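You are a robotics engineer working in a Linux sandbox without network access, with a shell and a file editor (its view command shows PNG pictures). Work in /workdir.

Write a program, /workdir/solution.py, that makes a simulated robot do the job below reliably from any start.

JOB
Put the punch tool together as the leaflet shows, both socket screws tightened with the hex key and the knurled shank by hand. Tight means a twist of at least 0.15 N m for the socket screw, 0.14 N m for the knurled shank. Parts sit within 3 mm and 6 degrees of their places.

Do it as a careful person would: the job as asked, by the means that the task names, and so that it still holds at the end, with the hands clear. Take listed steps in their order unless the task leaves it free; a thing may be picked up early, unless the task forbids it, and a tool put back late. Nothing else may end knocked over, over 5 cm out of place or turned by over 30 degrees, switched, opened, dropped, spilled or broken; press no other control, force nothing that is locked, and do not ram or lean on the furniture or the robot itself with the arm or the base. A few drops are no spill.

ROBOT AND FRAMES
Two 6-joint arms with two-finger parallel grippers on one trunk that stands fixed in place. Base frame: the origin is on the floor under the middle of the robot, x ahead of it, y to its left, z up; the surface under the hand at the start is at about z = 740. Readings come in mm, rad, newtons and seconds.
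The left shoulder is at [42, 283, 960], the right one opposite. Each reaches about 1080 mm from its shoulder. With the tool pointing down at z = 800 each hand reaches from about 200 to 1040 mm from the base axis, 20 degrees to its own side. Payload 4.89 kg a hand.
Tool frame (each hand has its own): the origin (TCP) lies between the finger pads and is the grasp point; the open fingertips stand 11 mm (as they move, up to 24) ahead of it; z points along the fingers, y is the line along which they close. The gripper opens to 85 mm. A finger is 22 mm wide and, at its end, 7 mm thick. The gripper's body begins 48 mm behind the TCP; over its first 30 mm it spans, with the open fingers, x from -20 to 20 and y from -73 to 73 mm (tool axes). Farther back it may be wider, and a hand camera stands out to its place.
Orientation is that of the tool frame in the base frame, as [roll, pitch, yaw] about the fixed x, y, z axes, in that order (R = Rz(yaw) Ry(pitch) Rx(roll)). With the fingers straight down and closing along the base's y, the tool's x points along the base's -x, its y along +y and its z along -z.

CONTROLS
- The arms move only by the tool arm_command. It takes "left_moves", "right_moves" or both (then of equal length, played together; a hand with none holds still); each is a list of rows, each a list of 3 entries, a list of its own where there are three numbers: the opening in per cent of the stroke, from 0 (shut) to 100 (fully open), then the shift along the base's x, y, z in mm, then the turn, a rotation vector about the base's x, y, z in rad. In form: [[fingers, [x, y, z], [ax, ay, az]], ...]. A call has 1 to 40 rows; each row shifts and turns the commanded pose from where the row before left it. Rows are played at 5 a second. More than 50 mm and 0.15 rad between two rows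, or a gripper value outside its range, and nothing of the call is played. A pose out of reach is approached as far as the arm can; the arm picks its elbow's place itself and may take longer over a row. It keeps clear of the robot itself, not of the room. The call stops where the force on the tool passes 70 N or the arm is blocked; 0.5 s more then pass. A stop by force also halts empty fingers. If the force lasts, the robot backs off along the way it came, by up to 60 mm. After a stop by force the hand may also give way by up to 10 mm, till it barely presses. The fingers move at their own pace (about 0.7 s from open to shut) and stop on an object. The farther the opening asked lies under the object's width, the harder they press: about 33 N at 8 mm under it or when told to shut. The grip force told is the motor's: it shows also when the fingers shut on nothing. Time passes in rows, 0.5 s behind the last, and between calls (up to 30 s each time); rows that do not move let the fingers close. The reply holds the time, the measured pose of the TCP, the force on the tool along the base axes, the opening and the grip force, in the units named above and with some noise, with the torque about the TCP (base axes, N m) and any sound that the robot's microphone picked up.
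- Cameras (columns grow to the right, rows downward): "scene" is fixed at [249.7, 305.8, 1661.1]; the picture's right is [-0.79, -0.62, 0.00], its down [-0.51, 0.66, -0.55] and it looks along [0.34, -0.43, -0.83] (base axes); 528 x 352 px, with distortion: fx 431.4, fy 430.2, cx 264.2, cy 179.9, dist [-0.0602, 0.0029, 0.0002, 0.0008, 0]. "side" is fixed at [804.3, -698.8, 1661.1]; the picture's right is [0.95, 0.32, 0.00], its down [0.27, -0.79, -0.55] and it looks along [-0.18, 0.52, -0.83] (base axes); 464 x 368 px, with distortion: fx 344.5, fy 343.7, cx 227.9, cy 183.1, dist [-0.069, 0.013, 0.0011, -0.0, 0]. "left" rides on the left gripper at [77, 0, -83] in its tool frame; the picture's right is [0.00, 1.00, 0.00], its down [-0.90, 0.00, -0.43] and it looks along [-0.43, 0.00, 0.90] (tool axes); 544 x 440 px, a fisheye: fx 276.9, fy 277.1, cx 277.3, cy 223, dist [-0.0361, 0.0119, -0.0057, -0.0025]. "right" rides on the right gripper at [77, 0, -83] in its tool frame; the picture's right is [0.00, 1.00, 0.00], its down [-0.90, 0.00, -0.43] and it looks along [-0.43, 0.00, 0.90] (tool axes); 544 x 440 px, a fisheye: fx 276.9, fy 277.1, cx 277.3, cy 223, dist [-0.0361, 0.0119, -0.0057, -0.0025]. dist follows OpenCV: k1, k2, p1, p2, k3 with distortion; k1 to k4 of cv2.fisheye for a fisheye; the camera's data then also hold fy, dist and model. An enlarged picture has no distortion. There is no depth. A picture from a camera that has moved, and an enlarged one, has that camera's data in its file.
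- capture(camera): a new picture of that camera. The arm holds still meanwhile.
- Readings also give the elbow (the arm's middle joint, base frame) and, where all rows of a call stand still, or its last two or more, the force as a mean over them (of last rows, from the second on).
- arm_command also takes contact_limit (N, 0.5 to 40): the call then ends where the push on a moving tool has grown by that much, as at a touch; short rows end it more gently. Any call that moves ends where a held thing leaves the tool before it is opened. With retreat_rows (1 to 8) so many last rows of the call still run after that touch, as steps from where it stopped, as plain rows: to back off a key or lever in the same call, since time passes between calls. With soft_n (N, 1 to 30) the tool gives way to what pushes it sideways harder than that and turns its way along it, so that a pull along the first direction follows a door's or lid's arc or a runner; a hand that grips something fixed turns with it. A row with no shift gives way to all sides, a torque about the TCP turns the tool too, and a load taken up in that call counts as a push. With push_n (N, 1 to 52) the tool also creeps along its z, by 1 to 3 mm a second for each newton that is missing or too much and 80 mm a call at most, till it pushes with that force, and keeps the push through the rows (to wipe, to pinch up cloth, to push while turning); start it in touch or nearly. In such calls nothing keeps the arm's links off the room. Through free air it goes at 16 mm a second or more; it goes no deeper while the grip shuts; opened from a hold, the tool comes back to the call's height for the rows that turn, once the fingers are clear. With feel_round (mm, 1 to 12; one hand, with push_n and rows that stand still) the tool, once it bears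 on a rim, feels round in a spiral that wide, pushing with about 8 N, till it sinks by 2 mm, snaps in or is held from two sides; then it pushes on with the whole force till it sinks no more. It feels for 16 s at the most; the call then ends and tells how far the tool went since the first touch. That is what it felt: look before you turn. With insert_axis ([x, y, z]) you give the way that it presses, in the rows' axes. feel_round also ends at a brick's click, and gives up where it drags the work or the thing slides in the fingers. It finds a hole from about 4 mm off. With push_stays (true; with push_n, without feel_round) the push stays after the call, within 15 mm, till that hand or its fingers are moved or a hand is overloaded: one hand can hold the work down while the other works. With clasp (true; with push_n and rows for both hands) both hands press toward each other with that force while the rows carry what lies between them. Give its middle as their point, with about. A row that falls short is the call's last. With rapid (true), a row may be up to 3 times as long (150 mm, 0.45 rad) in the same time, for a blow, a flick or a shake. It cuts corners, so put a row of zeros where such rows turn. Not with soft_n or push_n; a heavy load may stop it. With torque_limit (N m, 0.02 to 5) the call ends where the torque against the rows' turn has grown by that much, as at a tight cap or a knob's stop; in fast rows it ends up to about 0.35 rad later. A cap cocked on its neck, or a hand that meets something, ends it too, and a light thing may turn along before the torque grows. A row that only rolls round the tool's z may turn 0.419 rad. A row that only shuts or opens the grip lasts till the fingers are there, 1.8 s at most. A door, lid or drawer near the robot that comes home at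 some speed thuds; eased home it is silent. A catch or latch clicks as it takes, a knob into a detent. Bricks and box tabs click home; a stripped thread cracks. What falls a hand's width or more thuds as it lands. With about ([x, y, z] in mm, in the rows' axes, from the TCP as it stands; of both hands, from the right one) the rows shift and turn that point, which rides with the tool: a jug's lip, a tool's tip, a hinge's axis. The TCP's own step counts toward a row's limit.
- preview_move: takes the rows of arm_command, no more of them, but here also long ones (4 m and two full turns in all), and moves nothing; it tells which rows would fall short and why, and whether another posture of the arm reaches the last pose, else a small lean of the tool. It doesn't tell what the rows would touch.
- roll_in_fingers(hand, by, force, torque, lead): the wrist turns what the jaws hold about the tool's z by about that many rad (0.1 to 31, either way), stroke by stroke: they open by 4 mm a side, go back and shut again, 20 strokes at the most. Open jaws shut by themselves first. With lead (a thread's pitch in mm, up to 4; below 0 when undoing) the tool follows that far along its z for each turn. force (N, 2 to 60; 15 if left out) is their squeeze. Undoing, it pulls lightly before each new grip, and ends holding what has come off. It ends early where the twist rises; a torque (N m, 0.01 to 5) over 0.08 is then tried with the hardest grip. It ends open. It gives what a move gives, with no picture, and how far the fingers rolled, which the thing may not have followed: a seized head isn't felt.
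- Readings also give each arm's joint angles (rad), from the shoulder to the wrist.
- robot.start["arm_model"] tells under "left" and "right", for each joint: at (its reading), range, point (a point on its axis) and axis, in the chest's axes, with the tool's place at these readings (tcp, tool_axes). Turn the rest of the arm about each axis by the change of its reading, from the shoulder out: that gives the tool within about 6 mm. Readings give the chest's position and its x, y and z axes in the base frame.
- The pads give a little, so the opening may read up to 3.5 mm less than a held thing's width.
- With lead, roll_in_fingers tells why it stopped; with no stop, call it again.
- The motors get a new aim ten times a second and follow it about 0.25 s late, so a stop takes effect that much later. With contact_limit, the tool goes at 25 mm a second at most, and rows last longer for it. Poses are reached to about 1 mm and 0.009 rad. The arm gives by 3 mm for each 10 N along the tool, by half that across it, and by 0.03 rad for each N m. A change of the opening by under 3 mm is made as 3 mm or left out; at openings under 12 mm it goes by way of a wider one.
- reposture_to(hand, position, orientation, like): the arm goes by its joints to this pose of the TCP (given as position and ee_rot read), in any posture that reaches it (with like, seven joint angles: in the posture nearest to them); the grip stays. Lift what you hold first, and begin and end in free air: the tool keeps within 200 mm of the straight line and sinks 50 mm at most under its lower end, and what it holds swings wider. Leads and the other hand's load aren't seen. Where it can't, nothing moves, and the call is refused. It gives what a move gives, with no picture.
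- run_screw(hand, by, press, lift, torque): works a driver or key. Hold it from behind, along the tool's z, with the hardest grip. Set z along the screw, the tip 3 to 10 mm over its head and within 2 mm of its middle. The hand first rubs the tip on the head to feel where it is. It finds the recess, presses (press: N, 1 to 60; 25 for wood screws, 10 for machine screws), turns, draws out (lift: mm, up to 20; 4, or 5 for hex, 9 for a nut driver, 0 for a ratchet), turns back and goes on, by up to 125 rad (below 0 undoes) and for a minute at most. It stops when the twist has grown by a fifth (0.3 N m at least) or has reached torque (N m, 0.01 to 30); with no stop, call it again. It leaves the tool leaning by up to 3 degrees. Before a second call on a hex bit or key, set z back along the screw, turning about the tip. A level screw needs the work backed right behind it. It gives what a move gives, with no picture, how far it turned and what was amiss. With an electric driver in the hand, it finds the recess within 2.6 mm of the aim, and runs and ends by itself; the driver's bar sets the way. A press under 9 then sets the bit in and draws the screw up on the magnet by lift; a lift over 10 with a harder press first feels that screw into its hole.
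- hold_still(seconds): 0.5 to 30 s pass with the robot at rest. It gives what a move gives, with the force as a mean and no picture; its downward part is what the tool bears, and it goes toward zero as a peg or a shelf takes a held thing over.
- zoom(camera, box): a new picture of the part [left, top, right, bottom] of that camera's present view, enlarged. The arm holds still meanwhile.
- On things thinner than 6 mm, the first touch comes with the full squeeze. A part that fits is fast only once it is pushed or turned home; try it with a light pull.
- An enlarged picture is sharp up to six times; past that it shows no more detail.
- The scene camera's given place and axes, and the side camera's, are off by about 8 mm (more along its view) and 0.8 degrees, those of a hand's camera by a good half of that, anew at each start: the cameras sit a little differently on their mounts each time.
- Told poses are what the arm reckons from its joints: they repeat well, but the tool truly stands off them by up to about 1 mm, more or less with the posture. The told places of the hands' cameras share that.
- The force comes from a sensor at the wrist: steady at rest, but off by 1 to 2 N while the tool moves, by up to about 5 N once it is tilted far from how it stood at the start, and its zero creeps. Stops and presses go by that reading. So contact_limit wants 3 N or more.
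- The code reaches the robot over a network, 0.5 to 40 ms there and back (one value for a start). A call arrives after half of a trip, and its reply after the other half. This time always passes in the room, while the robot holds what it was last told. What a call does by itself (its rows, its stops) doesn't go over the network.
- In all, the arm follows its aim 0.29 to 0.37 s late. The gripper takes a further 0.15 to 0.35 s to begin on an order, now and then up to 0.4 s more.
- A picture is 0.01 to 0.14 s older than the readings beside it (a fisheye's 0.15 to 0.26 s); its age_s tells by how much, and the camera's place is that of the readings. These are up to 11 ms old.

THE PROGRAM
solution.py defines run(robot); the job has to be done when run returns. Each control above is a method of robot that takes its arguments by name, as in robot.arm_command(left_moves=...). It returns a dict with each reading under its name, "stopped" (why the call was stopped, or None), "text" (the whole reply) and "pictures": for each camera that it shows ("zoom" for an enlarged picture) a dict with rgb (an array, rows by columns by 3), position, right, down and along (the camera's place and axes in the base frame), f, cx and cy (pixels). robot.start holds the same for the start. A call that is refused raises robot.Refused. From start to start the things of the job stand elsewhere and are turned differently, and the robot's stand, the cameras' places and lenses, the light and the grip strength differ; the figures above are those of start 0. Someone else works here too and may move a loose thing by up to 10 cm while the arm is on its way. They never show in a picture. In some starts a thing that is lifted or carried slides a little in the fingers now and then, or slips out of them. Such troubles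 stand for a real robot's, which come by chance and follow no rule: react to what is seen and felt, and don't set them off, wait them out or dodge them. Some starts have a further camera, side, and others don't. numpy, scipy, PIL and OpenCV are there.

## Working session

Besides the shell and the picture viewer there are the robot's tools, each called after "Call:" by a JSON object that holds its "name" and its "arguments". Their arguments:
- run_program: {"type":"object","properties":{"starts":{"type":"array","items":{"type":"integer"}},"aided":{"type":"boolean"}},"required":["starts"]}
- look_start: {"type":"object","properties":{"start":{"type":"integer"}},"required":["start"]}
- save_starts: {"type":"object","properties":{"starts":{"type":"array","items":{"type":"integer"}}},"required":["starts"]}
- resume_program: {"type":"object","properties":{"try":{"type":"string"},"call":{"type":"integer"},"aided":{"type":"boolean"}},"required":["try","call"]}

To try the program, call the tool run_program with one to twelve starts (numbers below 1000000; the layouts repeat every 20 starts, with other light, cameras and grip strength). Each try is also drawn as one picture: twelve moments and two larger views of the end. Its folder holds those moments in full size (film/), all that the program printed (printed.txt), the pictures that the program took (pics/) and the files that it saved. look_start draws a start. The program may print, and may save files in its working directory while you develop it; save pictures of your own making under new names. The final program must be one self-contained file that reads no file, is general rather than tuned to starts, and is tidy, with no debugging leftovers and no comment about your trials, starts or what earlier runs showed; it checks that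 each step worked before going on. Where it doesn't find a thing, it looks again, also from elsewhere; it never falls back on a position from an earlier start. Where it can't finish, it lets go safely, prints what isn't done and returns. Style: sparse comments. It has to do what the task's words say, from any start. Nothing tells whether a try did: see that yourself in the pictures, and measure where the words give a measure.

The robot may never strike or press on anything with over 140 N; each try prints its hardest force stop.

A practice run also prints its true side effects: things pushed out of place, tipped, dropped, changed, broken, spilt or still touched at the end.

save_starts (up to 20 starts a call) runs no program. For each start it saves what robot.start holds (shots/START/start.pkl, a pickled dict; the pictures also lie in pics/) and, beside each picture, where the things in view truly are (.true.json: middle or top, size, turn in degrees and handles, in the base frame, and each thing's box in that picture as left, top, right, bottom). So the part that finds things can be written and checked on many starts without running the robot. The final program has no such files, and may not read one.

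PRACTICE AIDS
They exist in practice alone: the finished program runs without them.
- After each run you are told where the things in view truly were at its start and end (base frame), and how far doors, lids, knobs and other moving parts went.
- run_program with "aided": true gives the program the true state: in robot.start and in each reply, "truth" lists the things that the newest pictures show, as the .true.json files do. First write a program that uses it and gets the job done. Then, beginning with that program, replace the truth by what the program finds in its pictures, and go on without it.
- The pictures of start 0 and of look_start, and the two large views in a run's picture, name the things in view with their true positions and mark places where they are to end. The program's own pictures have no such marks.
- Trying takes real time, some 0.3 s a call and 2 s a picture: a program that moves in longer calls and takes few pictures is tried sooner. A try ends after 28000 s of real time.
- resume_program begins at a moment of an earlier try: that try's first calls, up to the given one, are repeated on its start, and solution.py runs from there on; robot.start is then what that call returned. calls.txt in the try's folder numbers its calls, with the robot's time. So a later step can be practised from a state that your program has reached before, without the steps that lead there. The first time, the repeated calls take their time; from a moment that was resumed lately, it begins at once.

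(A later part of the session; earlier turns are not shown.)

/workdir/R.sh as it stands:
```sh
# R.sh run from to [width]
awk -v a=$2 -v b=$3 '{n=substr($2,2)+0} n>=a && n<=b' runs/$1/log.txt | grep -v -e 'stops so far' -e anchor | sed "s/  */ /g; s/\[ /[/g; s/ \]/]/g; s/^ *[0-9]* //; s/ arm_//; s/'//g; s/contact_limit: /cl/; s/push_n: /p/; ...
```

Call:
{"name": "run_program", "arguments": {"starts": [120,122,124,126,128,129,132,133,134,136,138,139]}}

```text
start 120: the program ran to its end; ended at 1753 s after 784 calls; force stops 0; side effects: none; picture: runs/028_start120/film.png
truly, at the start (base frame, mm): stripper plate middle [845.0, 180.0, 749.0], turned 64.0 degrees; punch bar middle [701.0, -429.0, 766.0], turned -87.0 degrees; head plate middle [762.0, -430.0, 769.0], turned -90.0 degrees; guide pillar middle [715.0, 190.0, 809.0], turned -90.0 degrees; dowel pin middle [665.0, 190.0, 773.0], turned -90.0 degrees; die button middle [461.0, -83.0, 752.0], turned 170.0 degrees; die spring middle [400.0, -408.0, 760.0], turned 86.0 degrees; guide bush middle [758.0, -243.0, 752.0], turned -33.0 degrees; round punch middle [750.0, -9.0, 765.0], turned -62.0 degrees; guide pillar middle [715.0, 140.0, 809.0], turned -90.0 degrees; dowel pin middle [665.0, 140.0, 773.0], turned -90.0 degrees; die button middle [586.0, -328.0, 752.0], turned -8.0 degrees; die spring middle [733.0, -176.0, 760.0], turned -19.0 degrees; guide bush middle [512.0, -476.0, 752.0], turned 11.0 degrees; round punch middle [714.0, -75.0, 765.0], turned 80.0 degrees; socket screw middle [672.0, -8.0, 752.0], turned -69.0 degrees
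truly, at the end (base frame, mm): stripper plate middle [613.0, -151.0, 777.0], turned -90.0 degrees; punch bar middle [600.0, -151.0, 819.0], turned 90.0 degrees; head plate middle [600.0, -151.0, 842.0], turned 90.0 degrees; guide pillar middle [600.0, -233.0, 800.0], turned 169.0 degrees; dowel pin middle [628.0, -103.0, 773.0], turned -120.0 degrees; die button middle [600.0, -102.0, 766.0], turned 138.0 degrees; die spring middle [600.0, -233.0, 788.0], turned 115.0 degrees; guide bush middle [599.0, -233.0, 821.0], turned -4.0 degrees; round punch middle [600.0, -103.0, 808.0], turned -88.0 degrees; guide pillar middle [600.0, -68.0, 800.0], turned -124.0 degrees; dowel pin middle [628.0, -198.0, 773.0], turned -121.0 degrees; die button middle [601.0, -199.0, 766.0], turned 23.0 degrees; die spring middle [600.0, -68.0, 788.0], turned 7.0 degrees; guide bush middle [600.0, -69.0, 821.0], turned 41.0 degrees; round punch middle [599.0, -199.0, 808.0], turned 34.0 degrees; socket screw middle [628.0, -132.0, 777.0], turned -92.0 degrees
Trying again: the knurled shank slipped out of the fingers.
The punch tool is put together.

start 122: the program ran to its end; ended at 1648 s after 745 calls; force stops 0; side effects: none; picture: runs/028_start122/film.png
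truly, at the start (base frame, mm): stripper plate middle [441.0, 2.0, 749.0], turned 149.0 degrees; punch bar middle [698.0, -430.0, 766.0], turned -90.0 degrees; head plate middle [753.0, -431.0, 769.0], turned -87.0 degrees; guide pillar middle [715.0, 190.0, 809.0], turned -90.0 degrees; dowel pin middle [665.0, 190.0, 773.0], turned -90.0 degrees; die button middle [595.0, -312.0, 752.0], turned 54.0 degrees; die spring middle [754.0, -145.0, 760.0], turned -45.0 degrees; guide bush middle [435.0, -414.0, 752.0], turned -83.0 degrees; round punch middle [798.0, 58.0, 765.0], turned 42.0 degrees; guide pillar middle [715.0, 140.0, 809.0], turned -90.0 degrees; dowel pin middle [665.0, 140.0, 773.0], turned -90.0 degrees; die button middle [561.0, -433.0, 752.0], turned 85.0 degrees; die spring middle [702.0, -197.0, 760.0], turned -47.0 degrees; guide bush middle [465.0, -178.0, 752.0], turned 18.0 degrees; round punch middle [798.0, -46.0, 765.0], turned 146.0 degrees; socket screw middle [670.0, 7.0, 757.0], turned -125.0 degrees
truly, at the end (base frame, mm): stripper plate middle [613.0, -150.0, 777.0], turned -90.0 degrees; punch bar middle [600.0, -151.0, 819.0], turned -89.0 degrees; head plate middle [599.0, -151.0, 842.0], turned 91.0 degrees; guide pillar middle [600.0, -232.0, 800.0], turned 168.0 degrees; dowel pin middle [628.0, -198.0, 773.0], turned -120.0 degrees; die button middle [600.0, -198.0, 766.0], turned 84.0 degrees; die spring middle [601.0, -233.0, 788.0], turned -12.0 degrees; guide bush middle [601.0, -233.0, 821.0], turned -50.0 degrees; round punch middle [599.0, -102.0, 808.0], turned -2.0 degrees; guide pillar middle [599.0, -69.0, 800.0], turned -122.0 degrees; dowel pin middle [628.0, -102.0, 773.0], turned -139.0 degrees; die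 button middle [601.0, -102.0, 766.0], turned 115.0 degrees; die spring middle [599.0, -69.0, 788.0], turned 7.0 degrees; guide bush middle [599.0, -69.0, 821.0], turned 48.0 degrees; round punch middle [600.0, -198.0, 808.0], turned 101.0 degrees; socket screw middle [628.0, -132.0, 777.0], turned 117.0 degrees
The punch tool is put together.

start 124: the program ran to its end; ended at 1499 s after 690 calls; force stops 0; side effects: none; picture: runs/028_start124/film.png
truly, at the start (base frame, mm): stripper plate middle [449.0, 129.0, 749.0], turned -83.0 degrees; punch bar middle [648.0, -280.0, 766.0], turned -90.0 degrees; head plate middle [712.0, -280.0, 769.0], turned -90.0 degrees; guide pillar middle [665.0, 340.0, 809.0], turned -90.0 degrees; dowel pin middle [615.0, 340.0, 773.0], turned -90.0 degrees; die button middle [750.0, 88.0, 752.0], turned 140.0 degrees; die spring middle [739.0, -39.0, 760.0], turned -138.0 degrees; guide bush middle [390.0, -304.0, 752.0], turned -163.0 degrees; round punch middle [774.0, 225.0, 765.0], turned 125.0 degrees; guide pillar middle [665.0, 290.0, 809.0], turned -90.0 degrees; dowel pin middle [615.0, 290.0, 773.0], turned -90.0 degrees; die button middle [381.0, 23.0, 752.0], turned -28.0 degrees; die spring middle [564.0, -313.0, 760.0], turned -130.0 degrees; guide bush middle [680.0, -105.0, 752.0], turned 150.0 degrees; round punch middle [764.0, 130.0, 765.0], turned 42.0 degrees; socket screw middle [744.0, 211.0, 745.0], turned -2.0 degrees
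truly, at the end (base frame, mm): stripper plate middle [563.0, 1.0, 777.0], turned -90.0 degrees; punch bar middle [551.0, 0.0, 819.0], turned 89.0 degrees; head plate middle [551.0, 0.0, 843.0], turned 89.0 degrees; guide pillar middle [550.0, -82.0, 800.0], turned 168.0 degrees; dowel pin middle [578.0, 49.0, 773.0], turned -121.0 degrees; die button middle [551.0, 48.0, 766.0], turned 67.0 degrees; die spring middle [550.0, -82.0, 788.0], turned -107.0 degrees; guide bush middle [552.0, 82.0, 821.0], turned -135.0 degrees; round punch middle [551.0, 48.0, 808.0], turned 95.0 degrees; guide pillar middle [551.0, 82.0, 800.0], turned -124.0 degrees; dowel pin middle [579.0, -47.0, 773.0], turned -121.0 degrees; die button middle [551.0, -48.0, 766.0], turned 6.0 degrees; die spring middle [551.0, 82.0, 788.0], turned -101.0 degrees; guide bush middle [549.0, -82.0, 821.0], turned 178.0 degrees; round punch middle [550.0, -48.0, 808.0], turned -10.0 degrees; socket screw middle [578.0, 18.0, 777.0], turned 157.0 degrees
The punch tool is put together.

start 126: the program ran to its end; ended at 1539 s after 713 calls; force stops 0; side effects: none; picture: runs/028_start126/film.png
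truly, at the start (base frame, mm): stripper plate middle [468.0, -74.0, 749.0], turned 125.0 degrees; punch bar middle [707.0, -432.0, 766.0], turned -94.0 degrees; head plate middle [762.0, -430.0, 769.0], turned -90.0 degrees; guide pillar middle [715.0, 190.0, 809.0], turned -90.0 degrees; dowel pin middle [665.0, 190.0, 773.0], turned -90.0 degrees; die button middle [512.0, -206.0, 752.0], turned -35.0 degrees; die spring middle [767.0, -78.0, 760.0], turned 50.0 degrees; guide bush middle [481.0, -327.0, 752.0], turned -137.0 degrees; round punch middle [761.0, 45.0, 765.0], turned -115.0 degrees; guide pillar middle [715.0, 140.0, 809.0], turned -90.0 degrees; dowel pin middle [665.0, 140.0, 773.0], turned -90.0 degrees; die button middle [813.0, -223.0, 752.0], turned -166.0 degrees; die spring middle [703.0, -208.0, 760.0], turned -13.0 degrees; guide bush middle [527.0, -520.0, 752.0], turned -38.0 degrees; round punch middle [830.0, 29.0, 765.0], turned -41.0 degrees; socket screw middle [665.0, 90.0, 771.0], turned -90.0 degrees
truly, at the end (base frame, mm): stripper plate middle [612.0, -149.0, 777.0], turned -90.0 degrees; punch bar middle [600.0, -149.0, 819.0], turned -90.0 degrees; head plate middle [600.0, -149.0, 842.0], turned 90.0 degrees; guide pillar middle [600.0, -231.0, 800.0], turned 168.0 degrees; die button middle [600.0, -198.0, 766.0], turned 5.0 degrees; die spring middle [600.0, -231.0, 788.0], turned 20.0 degrees; guide bush middle [599.0, -231.0, 821.0], turned -107.0 degrees; round punch middle [599.0, -197.0, 808.0], turned -159.0 degrees; guide pillar middle [600.0, -67.0, 800.0], turned -124.0 degrees; die button middle [600.0, -102.0, 766.0], turned -129.0 degrees; die spring middle [600.0, -67.0, 788.0], turned 30.0 degrees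; guide bush middle [600.0, -67.0, 821.0], turned -8.0 degrees; round punch middle [600.0, -101.0, 808.0], turned -86.0 degrees; socket screw middle [628.0, -132.0, 777.0], turned -168.0 degrees; knurled shank middle [600.0, -149.0, 859.0], turned -150.0 degrees; hex key middle [569.0, 240.0, 824.0], turned 0.0 degrees
The punch tool is put together.

start 128: the program ran to its end; ended at 1557 s after 697 calls; force stops 0; side effects: none; picture: runs/028_start128/film.png
truly, at the start (base frame, mm): stripper plate middle [681.0, -90.0, 749.0], turned -107.0 degrees; punch bar middle [648.0, -280.0, 766.0], turned -90.0 degrees; head plate middle [699.0, -280.0, 769.0], turned -92.0 degrees; guide pillar middle [665.0, 340.0, 809.0], turned -90.0 degrees; dowel pin middle [615.0, 340.0, 773.0], turned -90.0 degrees; die button middle [715.0, 14.0, 752.0], turned 136.0 degrees; die spring middle [472.0, -350.0, 760.0], turned 94.0 degrees; guide bush middle [397.0, 3.0, 752.0], turned -176.0 degrees; round punch middle [760.0, 266.0, 765.0], turned 138.0 degrees; guide pillar middle [665.0, 290.0, 809.0], turned -90.0 degrees; dowel pin middle [615.0, 290.0, 773.0], turned -90.0 degrees; die button middle [545.0, 145.0, 752.0], turned 158.0 degrees; die spring middle [561.0, -291.0, 760.0], turned -92.0 degrees; guide bush middle [783.0, -262.0, 752.0], turned 51.0 degrees; round punch middle [748.0, 220.0, 765.0], turned -74.0 degrees; socket screw middle [705.0, 267.0, 745.0], turned 115.0 degrees
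truly, at the end (base frame, mm): stripper plate middle [563.0, 0.0, 777.0], turned -90.0 degrees; punch bar middle [550.0, 0.0, 819.0], turned -91.0 degrees; head plate middle [550.0, 0.0, 843.0], turned -91.0 degrees; guide pillar middle [549.0, -82.0, 800.0], turned 167.0 degrees; dowel pin middle [578.0, 48.0, 773.0], turned -122.0 degrees; die button middle [551.0, -48.0, 766.0], turned 167.0 degrees; die spring middle [551.0, 82.0, 788.0], turned 124.0 degrees; guide bush middle [551.0, 82.0, 821.0], turned -149.0 degrees; round punch middle [551.0, 47.0, 808.0], turned 95.0 degrees; guide pillar middle [551.0, 82.0, 800.0], turned -121.0 degrees; die button middle [550.0, 47.0, 766.0], turned 127.0 degrees; die spring middle [549.0, -82.0, 788.0], turned -62.0 degrees; guide bush middle [549.0, -82.0, 821.0], turned 5.0 degrees; round punch middle [549.0, -48.0, 808.0], turned -121.0 degrees; socket screw middle [578.0, 18.0, 777.0], turned 102.0 degrees; socket screw middle [578.0, -18.0, 777.0], turned 119.0 degrees
The punch tool is put together.

start 129: the program ran to its end; ended at 1517 s after 686 calls; force stops 0; side effects: none; picture: runs/028_start129/film.png
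truly, at the start (base frame, mm): stripper plate middle [446.0, 93.0, 749.0], turned -164.0 degrees; punch bar middle [698.0, -380.0, 766.0], turned -90.0 degrees; head plate middle [752.0, -382.0, 769.0], turned -86.0 degrees; guide pillar middle [715.0, 240.0, 809.0], turned -90.0 degrees; dowel pin middle [665.0, 240.0, 773.0], turned -90.0 degrees; die button middle [745.0, -153.0, 752.0], turned 127.0 degrees; die spring middle [563.0, -335.0, 760.0], turned 144.0 degrees; guide bush middle [534.0, -264.0, 752.0], turned -158.0 degrees; round punch middle [756.0, 161.0, 765.0], turned 114.0 degrees; guide pillar middle [715.0, 190.0, 809.0], turned -90.0 degrees; dowel pin middle [665.0, 190.0, 773.0], turned -90.0 degrees; die button middle [774.0, -34.0, 752.0], turned -95.0 degrees; die spring middle [818.0, -178.0, 760.0], turned 134.0 degrees; guide bush middle [483.0, -482.0, 752.0], turned 16.0 degrees; round punch middle [795.0, 8.0, 765.0], turned 143.0 degrees; socket screw middle [665.0, 140.0, 771.0], turned -90.0 degrees
truly, at the end (base frame, mm): stripper plate middle [613.0, -100.0, 777.0], turned -90.0 degrees; punch bar middle [600.0, -101.0, 819.0], turned 89.0 degrees; head plate middle [599.0, -101.0, 842.0], turned 89.0 degrees; guide pillar middle [599.0, -183.0, 800.0], turned 167.0 degrees; dowel pin middle [628.0, -53.0, 773.0], turned -120.0 degrees; die button middle [601.0, -148.0, 766.0], turned 156.0 degrees; die spring middle [599.0, -182.0, 788.0], turned 174.0 degrees; guide bush middle [601.0, -19.0, 821.0], turned -130.0 degrees; round punch middle [600.0, -53.0, 808.0], turned 70.0 degrees; guide pillar middle [601.0, -19.0, 800.0], turned -123.0 degrees; die button middle [600.0, -52.0, 766.0], turned 174.0 degrees;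 die spring middle [601.0, -18.0, 788.0], turned 164.0 degrees; guide bush middle [598.0, -183.0, 821.0], turned 44.0 degrees; round punch middle [599.0, -149.0, 808.0], turned 97.0 degrees; socket screw middle [628.0, -82.0, 777.0], turned 159.0 degrees; knurled shank middle [599.0, -101.0, 859.0], turned -152.0 degrees
The punch tool is put together.

start 132: the program ran to its end; ended at 1769 s after 778 calls; force stops 0; side effects: none; picture: runs/028_start132/film.png
truly, at the start (base frame, mm): stripper plate middle [521.0, -119.0, 749.0], turned -89.0 degrees; punch bar middle [698.0, -430.0, 766.0], turned -90.0 degrees; head plate middle [762.0, -430.0, 769.0], turned -90.0 degrees; guide pillar middle [715.0, 190.0, 809.0], turned -90.0 degrees; dowel pin middle [665.0, 190.0, 773.0], turned -90.0 degrees; die button middle [444.0, -219.0, 752.0], turned -157.0 degrees; die spring middle [764.0, -170.0, 760.0], turned -128.0 degrees; guide bush middle [640.0, -559.0, 752.0], turned 14.0 degrees; round punch middle [781.0, 93.0, 765.0], turned -65.0 degrees; guide pillar middle [715.0, 140.0, 809.0], turned -90.0 degrees; dowel pin middle [665.0, 140.0, 773.0], turned -90.0 degrees; die button middle [732.0, -228.0, 752.0], turned 6.0 degrees; die spring middle [433.0, -77.0, 760.0], turned -87.0 degrees; guide bush middle [422.0, -423.0, 752.0], turned -179.0 degrees; round punch middle [792.0, 45.0, 765.0], turned 63.0 degrees; socket screw middle [665.0, 90.0, 771.0], turned -90.0 degrees
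truly, at the end (base frame, mm): stripper plate middle [613.0, -149.0, 777.0], turned -90.0 degrees; punch bar middle [600.0, -150.0, 819.0], turned 89.0 degrees; head plate middle [600.0, -150.0, 842.0], turned 90.0 degrees; guide pillar middle [599.0, -232.0, 800.0], turned 167.0 degrees; dowel pin middle [628.0, -197.0, 773.0], turned -120.0 degrees; die button middle [600.0, -198.0, 766.0], turned -128.0 degrees; die spring middle [600.0, -68.0, 788.0], turned -98.0 degrees; guide bush middle [601.0, -68.0, 821.0], turned 42.0 degrees; round punch middle [599.0, -197.0, 808.0], turned -107.0 degrees; guide pillar middle [600.0, -68.0, 800.0], turned -125.0 degrees; dowel pin middle [628.0, -101.0, 773.0], turned -121.0 degrees; die button middle [600.0, -102.0, 766.0], turned 7.0 degrees; die spring middle [600.0, -232.0, 788.0], turned -116.0 degrees; guide bush middle [599.0, -232.0, 821.0], turned -152.0 degrees; round punch middle [601.0, -102.0, 808.0], turned 17.0 degrees; socket screw middle [628.0, -168.0, 777.0], turned -150.0 degrees
The punch tool is put together.

start 133: the program ran to its end; ended at 2263 s after 965 calls; force stops 0; side effects: none; picture: runs/028_start133/film.png
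truly, at the start (base frame, mm): stripper plate middle [616.0, 193.0, 749.0], turned -116.0 degrees; punch bar middle [748.0, -280.0, 766.0], turned -90.0 degrees; head plate middle [808.0, -280.0, 769.0], turned -94.0 degrees; guide pillar middle [765.0, 340.0, 809.0], turned -90.0 degrees; dowel pin middle [715.0, 340.0, 773.0], turned -90.0 degrees; die button middle [741.0, -130.0, 752.0], turned 163.0 degrees; die spring middle [516.0, -70.0, 760.0], turned 138.0 degrees; guide bush middle [659.0, -233.0, 752.0], turned 171.0 degrees; round punch middle [841.0, 229.0, 765.0], turned 59.0 degrees; guide pillar middle [765.0, 290.0, 809.0], turned -90.0 degrees; dowel pin middle [715.0, 290.0, 773.0], turned -90.0 degrees; die button middle [759.0, -424.0, 752.0], turned 66.0 degrees; die spring middle [573.0, -323.0, 760.0], turned -113.0 degrees; guide bush middle [633.0, -160.0, 752.0], turned -151.0 degrees; round punch middle [753.0, 91.0, 765.0], turned 57.0 degrees; socket screw middle [715.0, 240.0, 771.0], turned -90.0 degrees
truly, at the end (base frame, mm): stripper plate middle [663.0, -1.0, 777.0], turned -90.0 degrees; punch bar middle [650.0, -1.0, 819.0], turned 89.0 degrees; head plate middle [650.0, -1.0, 842.0], turned -92.0 degrees; guide pillar middle [648.0, -83.0, 800.0], turned 167.0 degrees; dowel pin middle [678.0, 47.0, 774.0], turned -117.0 degrees; die button middle [650.0, -48.0, 766.0], turned -171.0 degrees; die spring middle [651.0, 81.0, 788.0], turned 141.0 degrees; guide bush middle [647.0, -83.0, 821.0], turned -164.0 degrees; round punch middle [651.0, 47.0, 808.0], turned 29.0 degrees; guide pillar middle [651.0, 81.0, 800.0], turned -124.0 degrees; dowel pin middle [678.0, -48.0, 773.0], turned -119.0 degrees; die button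 middle [650.0, 48.0, 766.0], turned 97.0 degrees; die spring middle [649.0, -83.0, 788.0], turned -84.0 degrees; guide bush middle [652.0, 81.0, 821.0], turned -156.0 degrees; round punch middle [649.0, -49.0, 808.0], turned 12.0 degrees; socket screw middle [678.0, -18.0, 777.0], turned -129.0 degrees
The punch tool is put together.

start 134: the program ran to its end; ended at 2079 s after 982 calls; force stops 0; side effects: none; picture: runs/028_start134/film.png
truly, at the start (base frame, mm): stripper plate middle [466.0, 46.0, 749.0], turned 121.0 degrees; punch bar middle [698.0, -380.0, 766.0], turned -90.0 degrees; head plate middle [762.0, -380.0, 769.0], turned -90.0 degrees; guide pillar middle [715.0, 240.0, 809.0], turned -90.0 degrees; dowel pin middle [665.0, 240.0, 773.0], turned -90.0 degrees; die button middle [447.0, -399.0, 752.0], turned 145.0 degrees; die spring middle [774.0, -227.0, 760.0], turned 165.0 degrees; guide bush middle [507.0, -302.0, 752.0], turned 180.0 degrees; round punch middle [751.0, 224.0, 765.0], turned 137.0 degrees; guide pillar middle [715.0, 190.0, 809.0], turned -90.0 degrees; dowel pin middle [665.0, 190.0, 773.0], turned -90.0 degrees; die button middle [719.0, -120.0, 752.0], turned -134.0 degrees; die spring middle [691.0, -248.0, 760.0], turned 83.0 degrees; guide bush middle [596.0, -391.0, 752.0], turned -123.0 degrees; round punch middle [750.0, 104.0, 765.0], turned 31.0 degrees; socket screw middle [608.0, 189.0, 745.0], turned 56.0 degrees
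truly, at the end (base frame, mm): stripper plate middle [613.0, -101.0, 777.0], turned -90.0 degrees; punch bar middle [601.0, -101.0, 819.0], turned -90.0 degrees; head plate middle [601.0, -101.0, 842.0], turned 90.0 degrees; guide pillar middle [600.0, -182.0, 800.0], turned -101.0 degrees; dowel pin middle [628.0, -148.0, 773.0], turned -122.0 degrees; die button middle [600.0, -148.0, 766.0], turned 180.0 degrees; die spring middle [601.0, -182.0, 788.0], turned -172.0 degrees; guide bush middle [600.0, -182.0, 821.0], turned -152.0 degrees; round punch middle [600.0, -148.0, 808.0], turned 77.0 degrees; guide pillar middle [600.0, -18.0, 800.0], turned 137.0 degrees; dowel pin middle [628.0, -53.0, 773.0], turned -119.0 degrees; die button middle [601.0, -52.0, 766.0], turned -102.0 degrees; die spring middle [600.0, -18.0, 788.0], turned 171.0 degrees; guide bush middle [601.0, -18.0, 821.0], turned 72.0 degrees; round punch middle [601.0, -53.0, 808.0], turned -11.0 degrees; socket screw middle [628.0, -118.0, 777.0], turned 26.0 degrees
Trying again: the guide pillar slipped out of the fingers.
Trying again: the round punch slipped out of the fingers.
Trying again: the round punch slipped out of the fingers.
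The punch tool is put together.

start 136: the program ran to its end; ended at 1675 s after 776 calls; force stops 0; side effects: none; picture: runs/028_start136/film.png
truly, at the start (base frame, mm): stripper plate middle [442.0, 119.0, 749.0], turned 71.0 degrees; punch bar middle [698.0, -330.0, 766.0], turned -90.0 degrees; head plate middle [752.0, -333.0, 769.0], turned -91.0 degrees; guide pillar middle [715.0, 290.0, 809.0], turned -90.0 degrees; dowel pin middle [665.0, 290.0, 773.0], turned -90.0 degrees; die button middle [482.0, -132.0, 752.0], turned -4.0 degrees; die spring middle [635.0, -414.0, 760.0], turned 54.0 degrees; guide bush middle [482.0, 17.0, 752.0], turned -63.0 degrees; round punch middle [742.0, 175.0, 765.0], turned 69.0 degrees; guide pillar middle [715.0, 240.0, 809.0], turned -90.0 degrees; dowel pin middle [665.0, 240.0, 773.0], turned -90.0 degrees; die button middle [688.0, -23.0, 752.0], turned 121.0 degrees; die spring middle [443.0, -424.0, 760.0], turned -174.0 degrees; guide bush middle [619.0, -357.0, 752.0], turned 95.0 degrees; round punch middle [736.0, 40.0, 765.0], turned -71.0 degrees; socket screw middle [621.0, 170.0, 745.0], turned 12.0 degrees
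truly, at the end (base frame, mm): stripper plate middle [613.0, -50.0, 777.0], turned -90.0 degrees; punch bar middle [600.0, -50.0, 819.0], turned -91.0 degrees; head plate middle [600.0, -50.0, 842.0], turned -91.0 degrees; guide pillar middle [601.0, 32.0, 800.0], turned -105.0 degrees; dowel pin middle [628.0, -2.0, 773.0], turned -120.0 degrees; die button middle [601.0, -98.0, 766.0], turned 25.0 degrees; die spring middle [601.0, 32.0, 788.0], turned 83.0 degrees; guide bush middle [598.0, -132.0, 821.0], turned -100.0 degrees; round punch middle [601.0, -2.0, 808.0], turned 70.0 degrees; guide pillar middle [599.0, -132.0, 800.0], turned 168.0 degrees; die button middle [601.0, -2.0, 766.0], turned 145.0 degrees; die spring middle [599.0, -132.0, 788.0], turned -144.0 degrees; guide bush middle [602.0, 32.0, 821.0], turned 122.0 degrees; round punch middle [599.0, -98.0, 808.0], turned -104.0 degrees; socket screw middle [628.0, -32.0, 777.0], turned 126.0 degrees; socket screw middle [628.0, -68.0, 777.0], turned 90.0 degrees
Trying again: the stripper plate slipped out of the fingers.
The punch tool is put together.

start 138: the program ran to its end; ended at 1627 s after 762 calls; force stops 0; side effects: none; picture: runs/028_start138/film.png
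truly, at the start (base frame, mm): stripper plate middle [458.0, -185.0, 749.0], turned -83.0 degrees; punch bar middle [648.0, -430.0, 766.0], turned -90.0 degrees; head plate middle [701.0, -427.0, 769.0], turned -89.0 degrees; guide pillar middle [665.0, 190.0, 809.0], turned -90.0 degrees; dowel pin middle [615.0, 190.0, 773.0], turned -90.0 degrees; die button middle [361.0, -139.0, 752.0], turned -16.0 degrees; die spring middle [320.0, -360.0, 760.0], turned 134.0 degrees; guide bush middle [577.0, -369.0, 752.0], turned -121.0 degrees; round punch middle [704.0, -1.0, 765.0], turned 129.0 degrees; guide pillar middle [665.0, 140.0, 809.0], turned -90.0 degrees; dowel pin middle [615.0, 140.0, 773.0], turned -90.0 degrees; die button middle [517.0, -477.0, 752.0], turned 116.0 degrees; die spring middle [746.0, -143.0, 760.0], turned -163.0 degrees; guide bush middle [550.0, -302.0, 752.0], turned -114.0 degrees; round punch middle [718.0, -35.0, 765.0], turned -118.0 degrees; socket screw middle [615.0, 90.0, 771.0], turned -90.0 degrees
truly, at the end (base frame, mm): stripper plate middle [564.0, -150.0, 777.0], turned -90.0 degrees; punch bar middle [550.0, -150.0, 820.0], turned -91.0 degrees; head plate middle [550.0, -150.0, 843.0], turned 89.0 degrees; guide pillar middle [549.0, -232.0, 800.0], turned 169.0 degrees; dowel pin middle [578.0, -198.0, 773.0], turned -119.0 degrees; die button middle [550.0, -102.0, 766.0], turned 5.0 degrees; die spring middle [550.0, -68.0, 788.0], turned 103.0 degrees; guide bush middle [550.0, -68.0, 821.0], turned -92.0 degrees; round punch middle [551.0, -102.0, 809.0], turned 78.0 degrees; guide pillar middle [550.0, -68.0, 800.0], turned -124.0 degrees; dowel pin middle [578.0, -102.0, 773.0], turned -121.0 degrees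; die button middle [550.0, -198.0, 766.0], turned -175.0 degrees; die spring middle [549.0, -232.0, 788.0], turned -127.0 degrees; guide bush middle [548.0, -232.0, 821.0], turned -132.0 degrees; round punch middle [549.0, -198.0, 808.0], turned -148.0 degrees; socket screw middle [578.0, -168.0, 777.0], turned -132.0 degrees
Trying again: the round punch slipped out of the fingers.
The punch tool is put together.

start 139: the program ran to its end; ended at 1610 s after 731 calls; force stops 0; side effects: none; picture: runs/028_start139/film.png
truly, at the start (base frame, mm): stripper plate middle [480.0, 41.0, 749.0], turned 115.0 degrees; punch bar middle [698.0, -330.0, 766.0], turned -90.0 degrees; head plate middle [762.0, -330.0, 769.0], turned -90.0 degrees; guide pillar middle [715.0, 290.0, 809.0], turned -90.0 degrees; dowel pin middle [665.0, 290.0, 773.0], turned -90.0 degrees; die button middle [697.0, -34.0, 752.0], turned 141.0 degrees; die spring middle [602.0, 139.0, 760.0], turned -8.0 degrees; guide bush middle [696.0, -476.0, 752.0], turned 161.0 degrees; round punch middle [784.0, 174.0, 765.0], turned -47.0 degrees; guide pillar middle [715.0, 240.0, 809.0], turned -90.0 degrees; dowel pin middle [665.0, 240.0, 773.0], turned -90.0 degrees; die button middle [622.0, -254.0, 752.0], turned 130.0 degrees; die spring middle [579.0, -347.0, 760.0], turned 117.0 degrees; guide bush middle [770.0, -128.0, 752.0], turned -83.0 degrees; round punch middle [697.0, 66.0, 746.0], turned 16.0 degrees; socket screw middle [632.0, 198.0, 745.0], turned 165.0 degrees
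truly, at the end (base frame, mm): stripper plate middle [613.0, -50.0, 777.0], turned -90.0 degrees; punch bar middle [599.0, -51.0, 819.0], turned -91.0 degrees; head plate middle [599.0, -51.0, 843.0], turned -90.0 degrees; guide pillar middle [599.0, -133.0, 800.0], turned 168.0 degrees; dowel pin middle [628.0, -2.0, 773.0], turned -120.0 degrees; die button middle [600.0, -2.0, 766.0], turned 171.0 degrees; die spring middle [599.0, -133.0, 788.0], turned -69.0 degrees; guide bush middle [600.0, 32.0, 821.0], turned -169.0 degrees; round punch middle [599.0, -99.0, 808.0], turned -95.0 degrees; guide pillar middle [600.0, 32.0, 800.0], turned -123.0 degrees; dowel pin middle [628.0, -98.0, 773.0], turned -120.0 degrees; die button middle [601.0, -98.0, 766.0], turned 160.0 degrees; die spring middle [601.0, 32.0, 788.0], turned 141.0 degrees; guide bush middle [599.0, -133.0, 821.0], turned -55.0 degrees; round punch middle [600.0, -3.0, 808.0], turned 157.0 degrees; socket screw middle [628.0, -32.0, 777.0], turned 145.0 degrees
The punch tool is put together.
```

```bash
cd /workdir; python3 digest.py 028 | cut -c1-900; python3 - <<'EOF'
import cv2,glob,numpy as np
ims=[]
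for f in sorted(glob.glob('runs/028_*/o*final.jpg')):
    im=cv2.imread(f);im=np.hstack([im[60:480,40:504],im[60:480,584:1048]]);im=cv2.resize(im,None,fx=.7,fy=.7,interpolation=cv2.INTER_AREA);cv2.putText(im,f.split('/')[1][9:],(5,20),0,.7,(0,255,255),2);ims.append(im)
cv2.imwrite('/tmp/m.png',np.vstack([np.hstack(ims[i:i+3]) for i in range(0,12,3)]))
EOF
```

```text
start120 exam0.43shank pick0.39shank gauge0.34key | #188 stripper slid5.0/0.033/s0.55; #200 screw drag; #205 screw look_again0; #225 screw set_down; #265 screw set_down; #376 key 10str; #453 key 8str; #731 shank stopped in row 4 (right hand): the held thing left the tool; the commanded pose is now the; #731 shank >recover the knurled shank slipped out of the fingers; #733 shank fell_intoFalse; #733 shank look_again0; t1752 FINAL shank [ -8.6 0.2 101.3] 0.47 knurl 48/10 cpu 208
start122 exam0.44shank pick0.44shank gauge0.43screw | #208 screw set_down; #241 screw drag; #246 screw look_again0; #363 key 10str; #462 key 10str; t1647 FINAL shank [ -8.8 -0. 101.2] 0.48 knurl 46/11 cpu 190
start124 exam0.48shank pick0.43screw gauge0.47screw | #319 key 9str; #401 key 8str; t1498 FINAL shank [ -7. 0.1 101.4] 0.50 knurl 69/12 cpu 168
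start126 exam0.42shank pick0.45screw gauge0.43pin | #336 key 10str; #399 key 9str; t1539 FINAL shank [ -7.7 1.8 101.4] 0.45 knurl 29/5 cpu 179
start128 exam0.46shank pick0.43screw gauge0.43pin | #211 screw set_down; #245 screw drag; #251 screw look_again0; #272 screw set_down; #371 key 8str; #425 key 8str; t1556 FINAL shank [ -7.8 0.8 101.5] 0.46 knurl 48/11 cpu 177
start129 exam0.4shank pick0.43screw gauge0.4key | #235 screw set_down; #330 key 8str; #395 key 10str; #640 shank set_down; t1516 FINAL shank [ -8.2 -0. 101.3] 0.49 knurl 57/9 cpu 171
start132 exam0.48shank pick0.49shank gauge0.42key | #184 stripper nopick s0.64; #184 stripper look_again0; #202 stripper nopick s0.64; #202 stripper look_again0; #220 stripper nopick s0.64; #220 stripper look_again0; #372 key 9str; #492 key 15str; t1768 FINAL shank [ -8.3 0.3 101.5] 0.49 knurl 74/14 cpu 193
start133 exam0.41shank pick0.53shank gauge0.39key | #51 pin look_again0; #367 key 9str; #664 key 36str; #754 spring nopick s0.05; #754 spring look_again0; t2262 FINAL shank [ -8. -0.7 101.3] 0.47 knurl 73/9 cpu 255
start134 exam0.44shank pick0.41shank gauge0.42key | #212 screw slid2.7/0.105/s0.54; #224 screw lower2:20.62>20.81; #230 screw lower3:20.81>20.55; #236 screw lower4:20.55>20.41; #242 screw lower5:20.41>20.44; #248 screw lower6:20.44>20.79; #254 screw lower7:20.79>20.23; #260 screw lower8:20.23>20.31; #266 screw lower9:20.31>20.46; #272 screw lower10:20.46>8.27; #291 screw set_down; #386 key 8str; #445 key 9str; #467 pillar stopped in row 11 (left hand): the held thing left the tool; the commanded pose is now the; #467 pillar >recover the guide pillar slipped out of the fingers; #469 pillar fell_intoFalse; #469 pillar look_again0; #483 pillar exam0.29; #483 pillar look_again1; #539 pillar drag; #545 pillar look_again0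; #559 pillar drag; #565 pillar look_again0; #579 pillar exam0.1; #579 pillar look_again1; #624 pillar set_down; #772 punch exam0.05; #772 punch look_again0; #780 punch missin
start136 exam0.46shank pick0.47screw gauge0.42pin | #61 pin slid5.4/0.011/s0.47; #192 stripper stopped in row 4 (left hand): the held thing left the tool; the commanded pose is now the ; #192 stripper >recover the stripper plate slipped out of the fingers; #194 stripper fell_intoFalse; #194 stripper look_again0; #217 stripper slid4.6/0.014/s0.45; #360 key 11str; #465 key 10str; #677 punch stopped in row 3 (left hand): it sank and bears again, or is held from two sides; the comm; #677 punch TEXT the left tool went since the first touch: [-3.0, -0.3, -3.8]; #696 punch slid1.8/0.063/s0.62; t1674 FINAL shank [ -7.5 0.5 101.4] 0.49 knurl 70/13 cpu 189
start138 exam0.4shank pick0.46shank gauge0.44screw | #118 button nopick s0.07; #118 button look_again0; #332 key 8str; #420 key 8str; #640 punch stopped in row 5 (left hand): the held thing left the tool; the commanded pose is now the ; #640 punch >recover the round punch slipped out of the fingers; #642 punch fell_intoFalse; #642 punch look_again0; #673 punch TEXT the left tool went since the first touch: [-0.8, 0.7, -3.9]; #716 shank set_down; t1626 FINAL shank [ -7.7 -0.4 101.8] 0.48 knurl 58/10 cpu 179
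start139 exam0.42shank pick0.44screw gauge0.43pin | #200 screw drag; #205 screw look_again0; #225 screw set_down; #265 screw set_down; #361 key 8str; #415 key 8str; #621 punch set_down; t1609 FINAL shank [ -8.3 -1.5 101.1] 0.47 knurl 51/8 cpu 189
```

View /tmp/m.png

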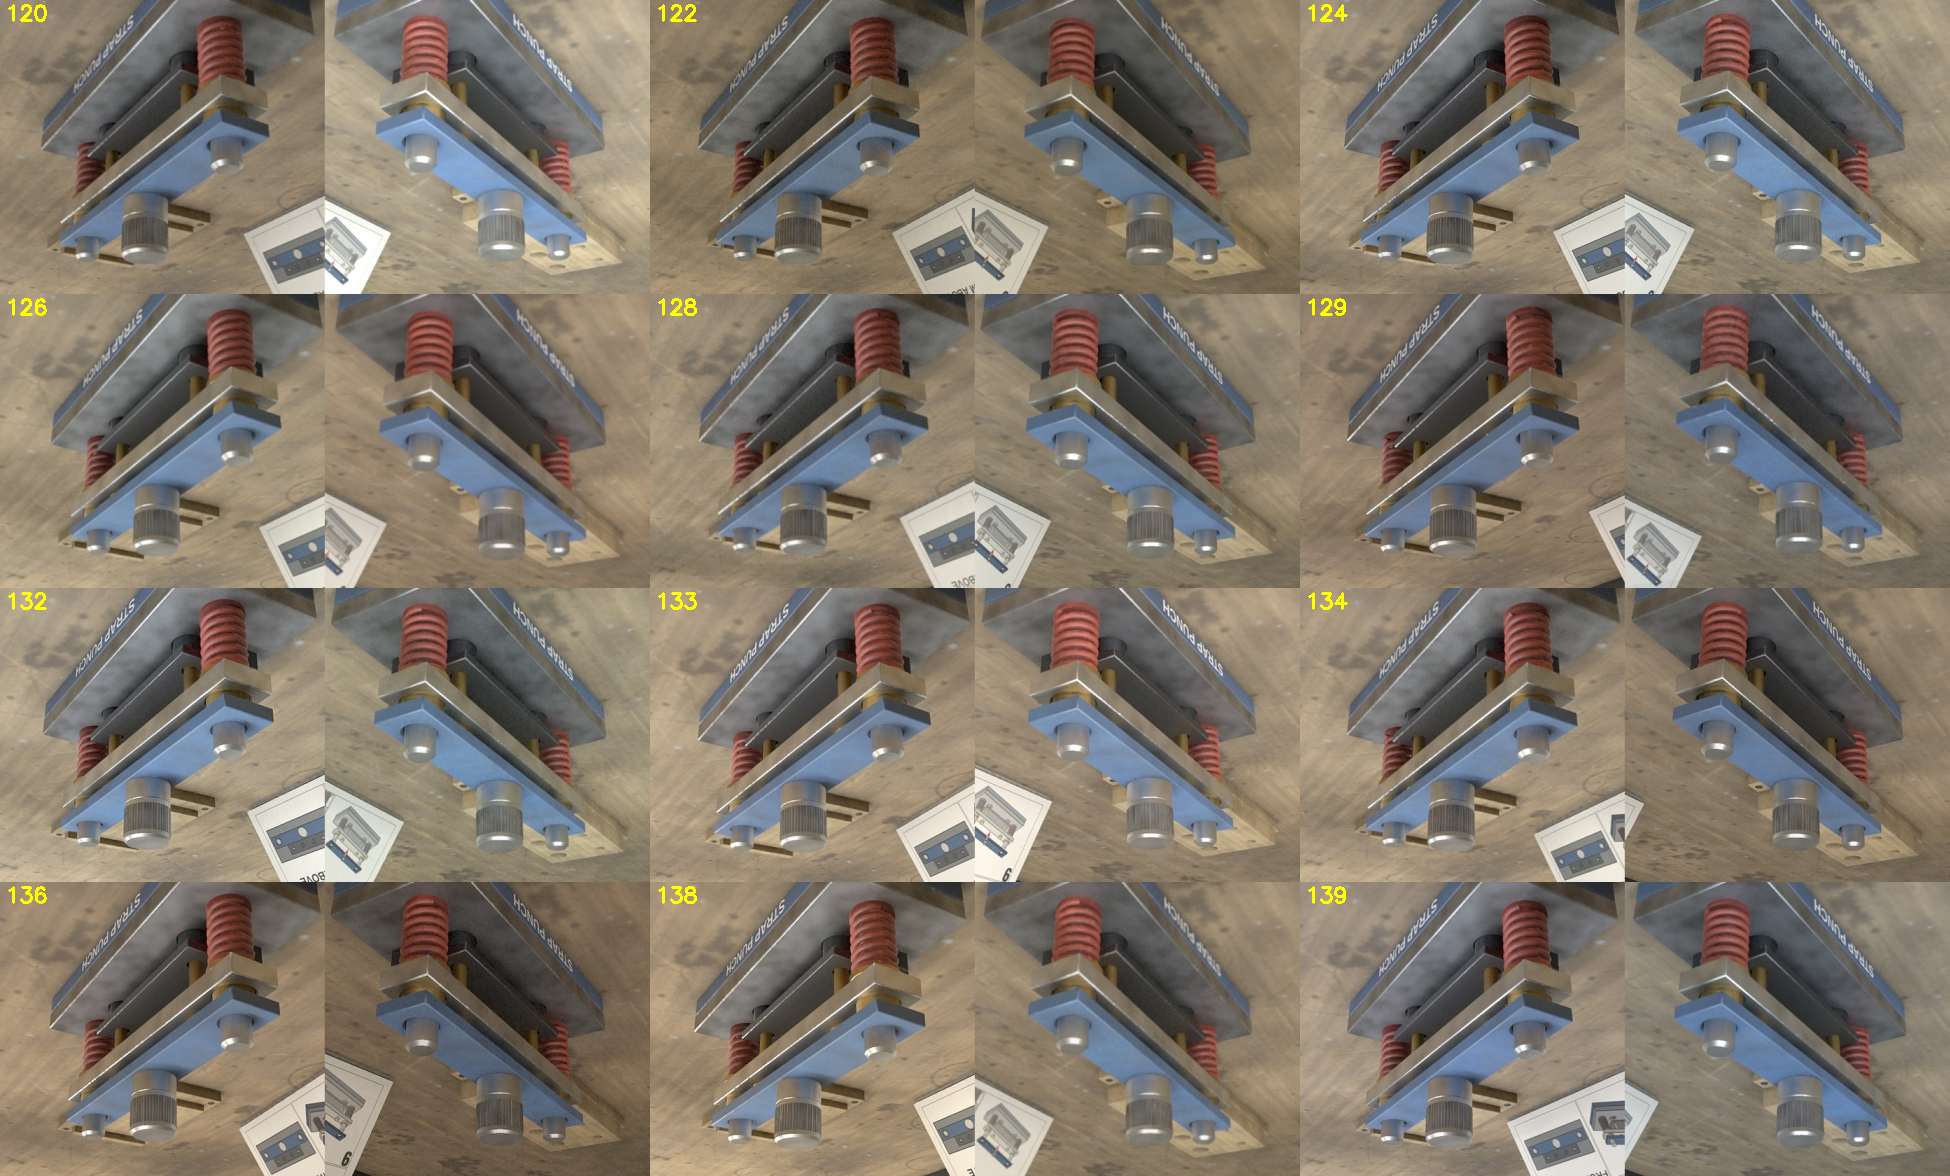

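```bash
cd /workdir && sh R.sh 028_start132 178 186 170; sh R.sh 028_start132 232 240 170; cat strokes.py
```

```text
#178 . l 18 [509.7 -131.1 859.] F [0.5 0.6 -1.] Tz 0.01 op 85.1 q1.5 
#179 guess <stripper plate [520.1 -120.5 740.] z[-0. -0.001 1.]> True 0.60
#179 examine <stripper plate [521.1 -120.1 739.6] z[0.006 -0.007 1.]> 0.60
#179 plan_grasp left <stripper plate [521.1 -120.1 739.6] z[0.006 -0.007 1.]> = ([521.2 -120.2 762.3] z[-0.006 0.007 -1.], 54, 7)
#180 . l 1 [509.7 -131.1 859.] F [0.5 0.6 -0.5] Tz -0.01 op 61.2 q1.5 
#181 . l 23 [521.8 -120.7 815.9] F [0. -0.1 0.3] Tz 0.01 op 61.2 q-0.9 
#182 . l 11 {cl5} [520.6 -120.9 775.7] F [-2.5 0. -1.2] Tz -0.02 op 60.8 q-0.9 st 11 : the force on the tool changed by as much as was asked; the commanded pose now l
#183 . l 1 [521.6 -120.8 777.6] F [-2.3 -0.3 1.] Tz -0.03 op 61.2 q-0.9 
#184 . l 6 [521.6 -120.8 830.1] F [-0.2 0.2 0.4] Tz -0.02 op 61.2 q-0.9 
#184 pick left <stripper plate [521.1 -120.1 739.6] z[0.006 -0.007 1.]> [521.2 -120.2 762.3] z[-0.006 0.007 -1.] 54 7 = False
#184 >look_again 0
#185 . l 1 [521.7 -120.8 830.1] F [0.1 0.2 0.2] Tz -0.03 op 85.1 q-0.9 
#186 . l 10 [504.9 -146.8 900.2] F [0.2 -0.4 -0.6] Tz -0.02 op 85.1 q-1.4 
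#232 . l 18 [521. -105.2 859.1] F [0.3 0.3 -0.2] Tz 0.00 op 85.1 q-0.9 
#233 guess <stripper plate [520.8 -120.1 739.7] z[0. -0. 1.]> True 0.60
#233 examine <stripper plate [520.8 -119.9 739.8] z[0.011 -0.001 1.]> 0.60
#233 plan_grasp left <stripper plate [520.8 -119.9 739.8] z[0.011 -0.001 1.]> = ([521.1 -119.9 762.5] z[-0.011 0.001 -1.], 54, 4)
#234 . l 1 [521. -105.2 859.1] F [-0.3 0. -0.3] Tz -0.01 op 58.3 q-0.9 
#235 . l 6 [521.5 -120.2 815.6] F [-0.4 -0.6 0.9] Tz 0.00 op 58.3 q-0.9 
#236 . l 11 {cl5} [521. -120. 762.6] F [0.1 0. 0.3] Tz 0.02 op 58.3 q-0.9 
#237 search stripper plate 1 d [0.2 -0.4 -0.] a 0.008 s 0.59
#238 . l 1 [520.8 -120.1 762.7] F [0.2 -0.1 0.3] Tz 0.00 op 54.0 q-0.9 
#239 . l 5 [521.1 -120.2 787.8] F [0. 0. -5.9] Tz -0.02 op 54.0 q-0.9 
#239 pick left <stripper plate [520.8 -119.9 739.8] z[0.011 -0.001 1.]> [521.1 -119.9 762.5] z[-0.011 0.001 -1.] 54 4 = True
#240 . l 9 [613.2 -151.1 826.6] F [0.4 0.3 -4.9] Tz 0.01 op 54.0 q-0.9 
import sys,re,glob,numpy as np
for d in sorted(sum([glob.glob(f'/workdir/runs/{a}*') for a in sys.argv[1:]],[])):
    o=[];z=None
    for l in open(d+'/log.txt'):
        t=re.sub(' +',' ',l).replace('[ ','[')
        if 'gauge <hex' in t: h=[float(x) for x in re.search(r'\[(.*?)\]',t)[1].split()]
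        if "push_n" in t: z=float(re.search(r'\[(.*?)\]',t)[1].split()[2])
        if ' stroke ' in t: o.append('(%.0f,%.0f)%.1f%s'%(h[0],h[1],z-np.linalg.norm(h)-790,' T' if 'True' in t else ''))
        if ' pick ' in t and 'hex' in t: o.append('PICK')
    if o: print(d.split('start')[1],*o)
```

```bash
cd /workdir && sh R.sh 028_start133 368 664 150 | grep -e '{p4}' | cut -c1-130; echo; sh R.sh 028_start132 373 492 150 | grep -e '{p4}' | cut -c1-130
```

```text
#373 . l 40 {p4} [682.4 19.1 925.8] F [2. 0.6 1.5] Tz 0.02 op 17.2 q-2.8 
#379 . l 40 {p4} [684. 18.5 924.8] F [1.5 0.5 2.9] Tz 0.00 op 17.2 q-2.8 
#385 . l 40 {p4} [682.8 18.2 923.9] F [1.8 0.7 3.8] Tz 0.01 op 17.2 q-2.8 
#391 . l 40 {p4} [683.8 18.2 923.] F [1.9 1.2 3.8] Tz 0.01 op 17.2 q-2.8 
#397 . l 40 {p4} [683.6 17.9 922.] F [2.1 0. 3.4] Tz 0.02 op 17.2 q-2.7 
#403 . l 40 {p4} [683.6 18.3 926.8] F [0.9 0. 3.6] Tz 0.00 op 17.2 q-2.8 
#409 . l 40 {p4} [682.5 18. 925.] F [0.6 1.1 0.8] Tz 0.00 op 17.2 q-2.7 
#415 . l 40 {p4} [683.2 17.7 926.] F [0.2 -0.5 1.2] Tz 0.00 op 17.2 q-2.8 
#421 . l 40 {p4} [684. 16.8 926.7] F [-0.1 1.1 3.6] Tz 0.00 op 17.2 q-2.8 
#457 . l 40 {p4} [683.5 18.7 925.1] F [1.8 1. 3.7] Tz 0.01 op 17.5 q-2.8 
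#463 . l 40 {p4} [684.8 18.3 910.3] F [3.3 1.2 0.5] Tz 0.06 op 17.2 q-2.8 
#472 . l 40 {p4} [684.5 18.4 907.2] F [2.8 0.8 1.] Tz 0.08 op 17.2 q-2.8 
#481 . l 40 {p4} [684.4 18. 907.3] F [3.3 0.9 1.6] Tz 0.05 op 17.2 q-2.8 
#490 . l 40 {p4} [685.6 18.7 906.2] F [3.6 0.9 2.1] Tz 0.08 op 17.2 q-2.8 
#499 . l 40 {p4} [684.3 19.7 905.3] F [3.5 1.3 0.5] Tz 0.08 op 17.2 q-2.8 
#535 . l 40 {p4} [683.6 18.7 928.7] F [-0.1 1.4 4.3] Tz -0.01 op 17.5 q-2.8 
#541 . l 40 {p4} [683.3 18.5 924.4] F [2.4 -1. 1.9] Tz 0.01 op 17.5 q-2.8 
#547 . l 40 {p4} [684.8 18.1 923.6] F [1.8 -0.1 4.] Tz 0.02 op 17.5 q-2.8 
#553 . l 40 {p4} [684.4 18.5 921.5] F [1.8 -0.4 1.8] Tz 0.00 op 17.5 q-2.7 
#559 . l 40 {p4} [683.2 18.2 925.7] F [0.5 0.6 1.2] Tz 0.00 op 17.5 q-2.7 
#565 . l 40 {p4} [683.7 17.8 926.4] F [0.8 0.5 1.8] Tz -0.01 op 17.5 q-2.8 
#571 . l 40 {p4} [683.6 18.6 925.7] F [0.1 0.3 2.3] Tz -0.01 op 17.5 q-2.8 
#577 . l 40 {p4} [684.2 17.2 926.2] F [0.9 0.7 2.6] Tz -0.01 op 17.5 q-2.8 
#583 . l 40 {p4} [684. 18.8 925.5] F [-0.2 0.5 1.5] Tz -0.01 op 17.5 q-2.8 
#589 . l 40 {p4} [682.9 17.6 925.] F [0.9 0.2 0.3] Tz 0.01 op 17.5 q-2.7 
#595 . l 40 {p4} [685.2 16.9 926.1] F [1.2 0.4 1.4] Tz 0.00 op 17.5 q-2.8 
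#601 . l 40 {p4} [683.4 19.3 926.3] F [1.1 0.8 4.5] Tz 0.01 op 17.5 q-2.8 
#607 . l 40 {p4} [684.3 18.1 926.] F [1. 1. 4.2] Tz 0.00 op 17.5 q-2.8 
#613 . l 40 {p4} [683.9 18.2 925.9] F [1.2 0.5 4.2] Tz 0.00 op 17.5 q-2.7 
#622 . l 40 {p4} [683.1 18.6 925.6] F [0.5 0.5 1.8] Tz 0.00 op 17.2 q-2.8 
#628 . l 40 {p4} [684.6 17.7 925.5] F [0.8 0.6 2.2] Tz 0.00 op 17.2 q-2.8 
#634 . l 40 {p4} [683.9 19. 925.5] F [0.4 0.2 1.5] Tz 0.01 op 17.2 q-2.8 
#640 . l 40 {p4} [682.1 17.8 923.8] F [1.4 0.9 0.3] Tz 0.01 op 17.2 q-2.8 
#646 . l 40 {p4} [684.7 17.4 925.4] F [0.8 0.3 3.6] Tz 0.00 op 17.2 q-2.8 
#652 . l 40 {p4} [682.9 20.3 925.5] F [0.8 0.1 2.1] Tz 0.01 op 17.2 q-2.8 
#658 . l 40 {p4} [676. 24.8 920.] F [0.3 -0.4 0.5] Tz 0.03 op 17.5 q-0.9 st 29 : the torque grew by the amount asked; the commande

#378 . l 40 {p4} [626.9 -134.2 929.6] F [0. -0.6 3.7] Tz -0.02 op 17.3 q-2.8 
#384 . l 40 {p4} [626.3 -132.3 926.9] F [-2. 0.6 3.7] Tz -0.01 op 17.3 q-2.8 
#390 . l 40 {p4} [627. -132.1 928.4] F [-0.1 -1.8 2.7] Tz -0.04 op 17.3 q-2.8 
#396 . l 40 {p4} [627.3 -133.1 928.3] F [0.2 -0.6 4.8] Tz -0.03 op 17.3 q-2.8 
#402 . l 40 {p4} [628.4 -131.8 928.] F [-0.6 -1.4 5.] Tz -0.02 op 17.3 q-2.8 
#408 . l 40 {p4} [626.9 -131.3 922.4] F [-2.6 0. 4.3] Tz -0.02 op 17.3 q-2.8 
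#414 . l 40 {p4} [627.3 -132.6 927.1] F [0.1 -0.5 2.3] Tz -0.03 op 17.3 q-2.8 
#420 . l 40 {p4} [627. -132.3 926.9] F [-1.1 -0.9 2.8] Tz -0.03 op 17.3 q-2.8 
#426 . l 40 {p4} [625.5 -131.3 926.7] F [-1.3 -0.2 4.] Tz -0.03 op 17.3 q-2.8 
#432 . l 40 {p4} [625.8 -132.4 920.9] F [-2.5 -0.2 5.8] Tz -0.03 op 17.3 q-2.8 
#438 . l 40 {p4} [626.5 -130.6 919.6] F [-2.4 -1.1 3.5] Tz -0.03 op 17.3 q-2.8 
#469 . l 40 {p4} [628.6 -133.4 921.1] F [-2.6 -0.4 3.6] Tz -0.02 op 17.3 q-2.7 
#475 . l 40 {p4} [628.3 -131.7 919.9] F [-2. -1.4 3.2] Tz -0.04 op 17.3 q-2.8 
#481 . l 40 {p4} [628.2 -132.1 918.8] F [-2.8 -0.2 4.2] Tz -0.02 op 17.3 q-2.8 
#487 . l 40 {p4} [628.3 -132.8 918.3] F [-0.2 -1.4 1.1] Tz -0.03 op 17.7 q-0.5 st 25 : the torque grew by the amount asked; the co
```

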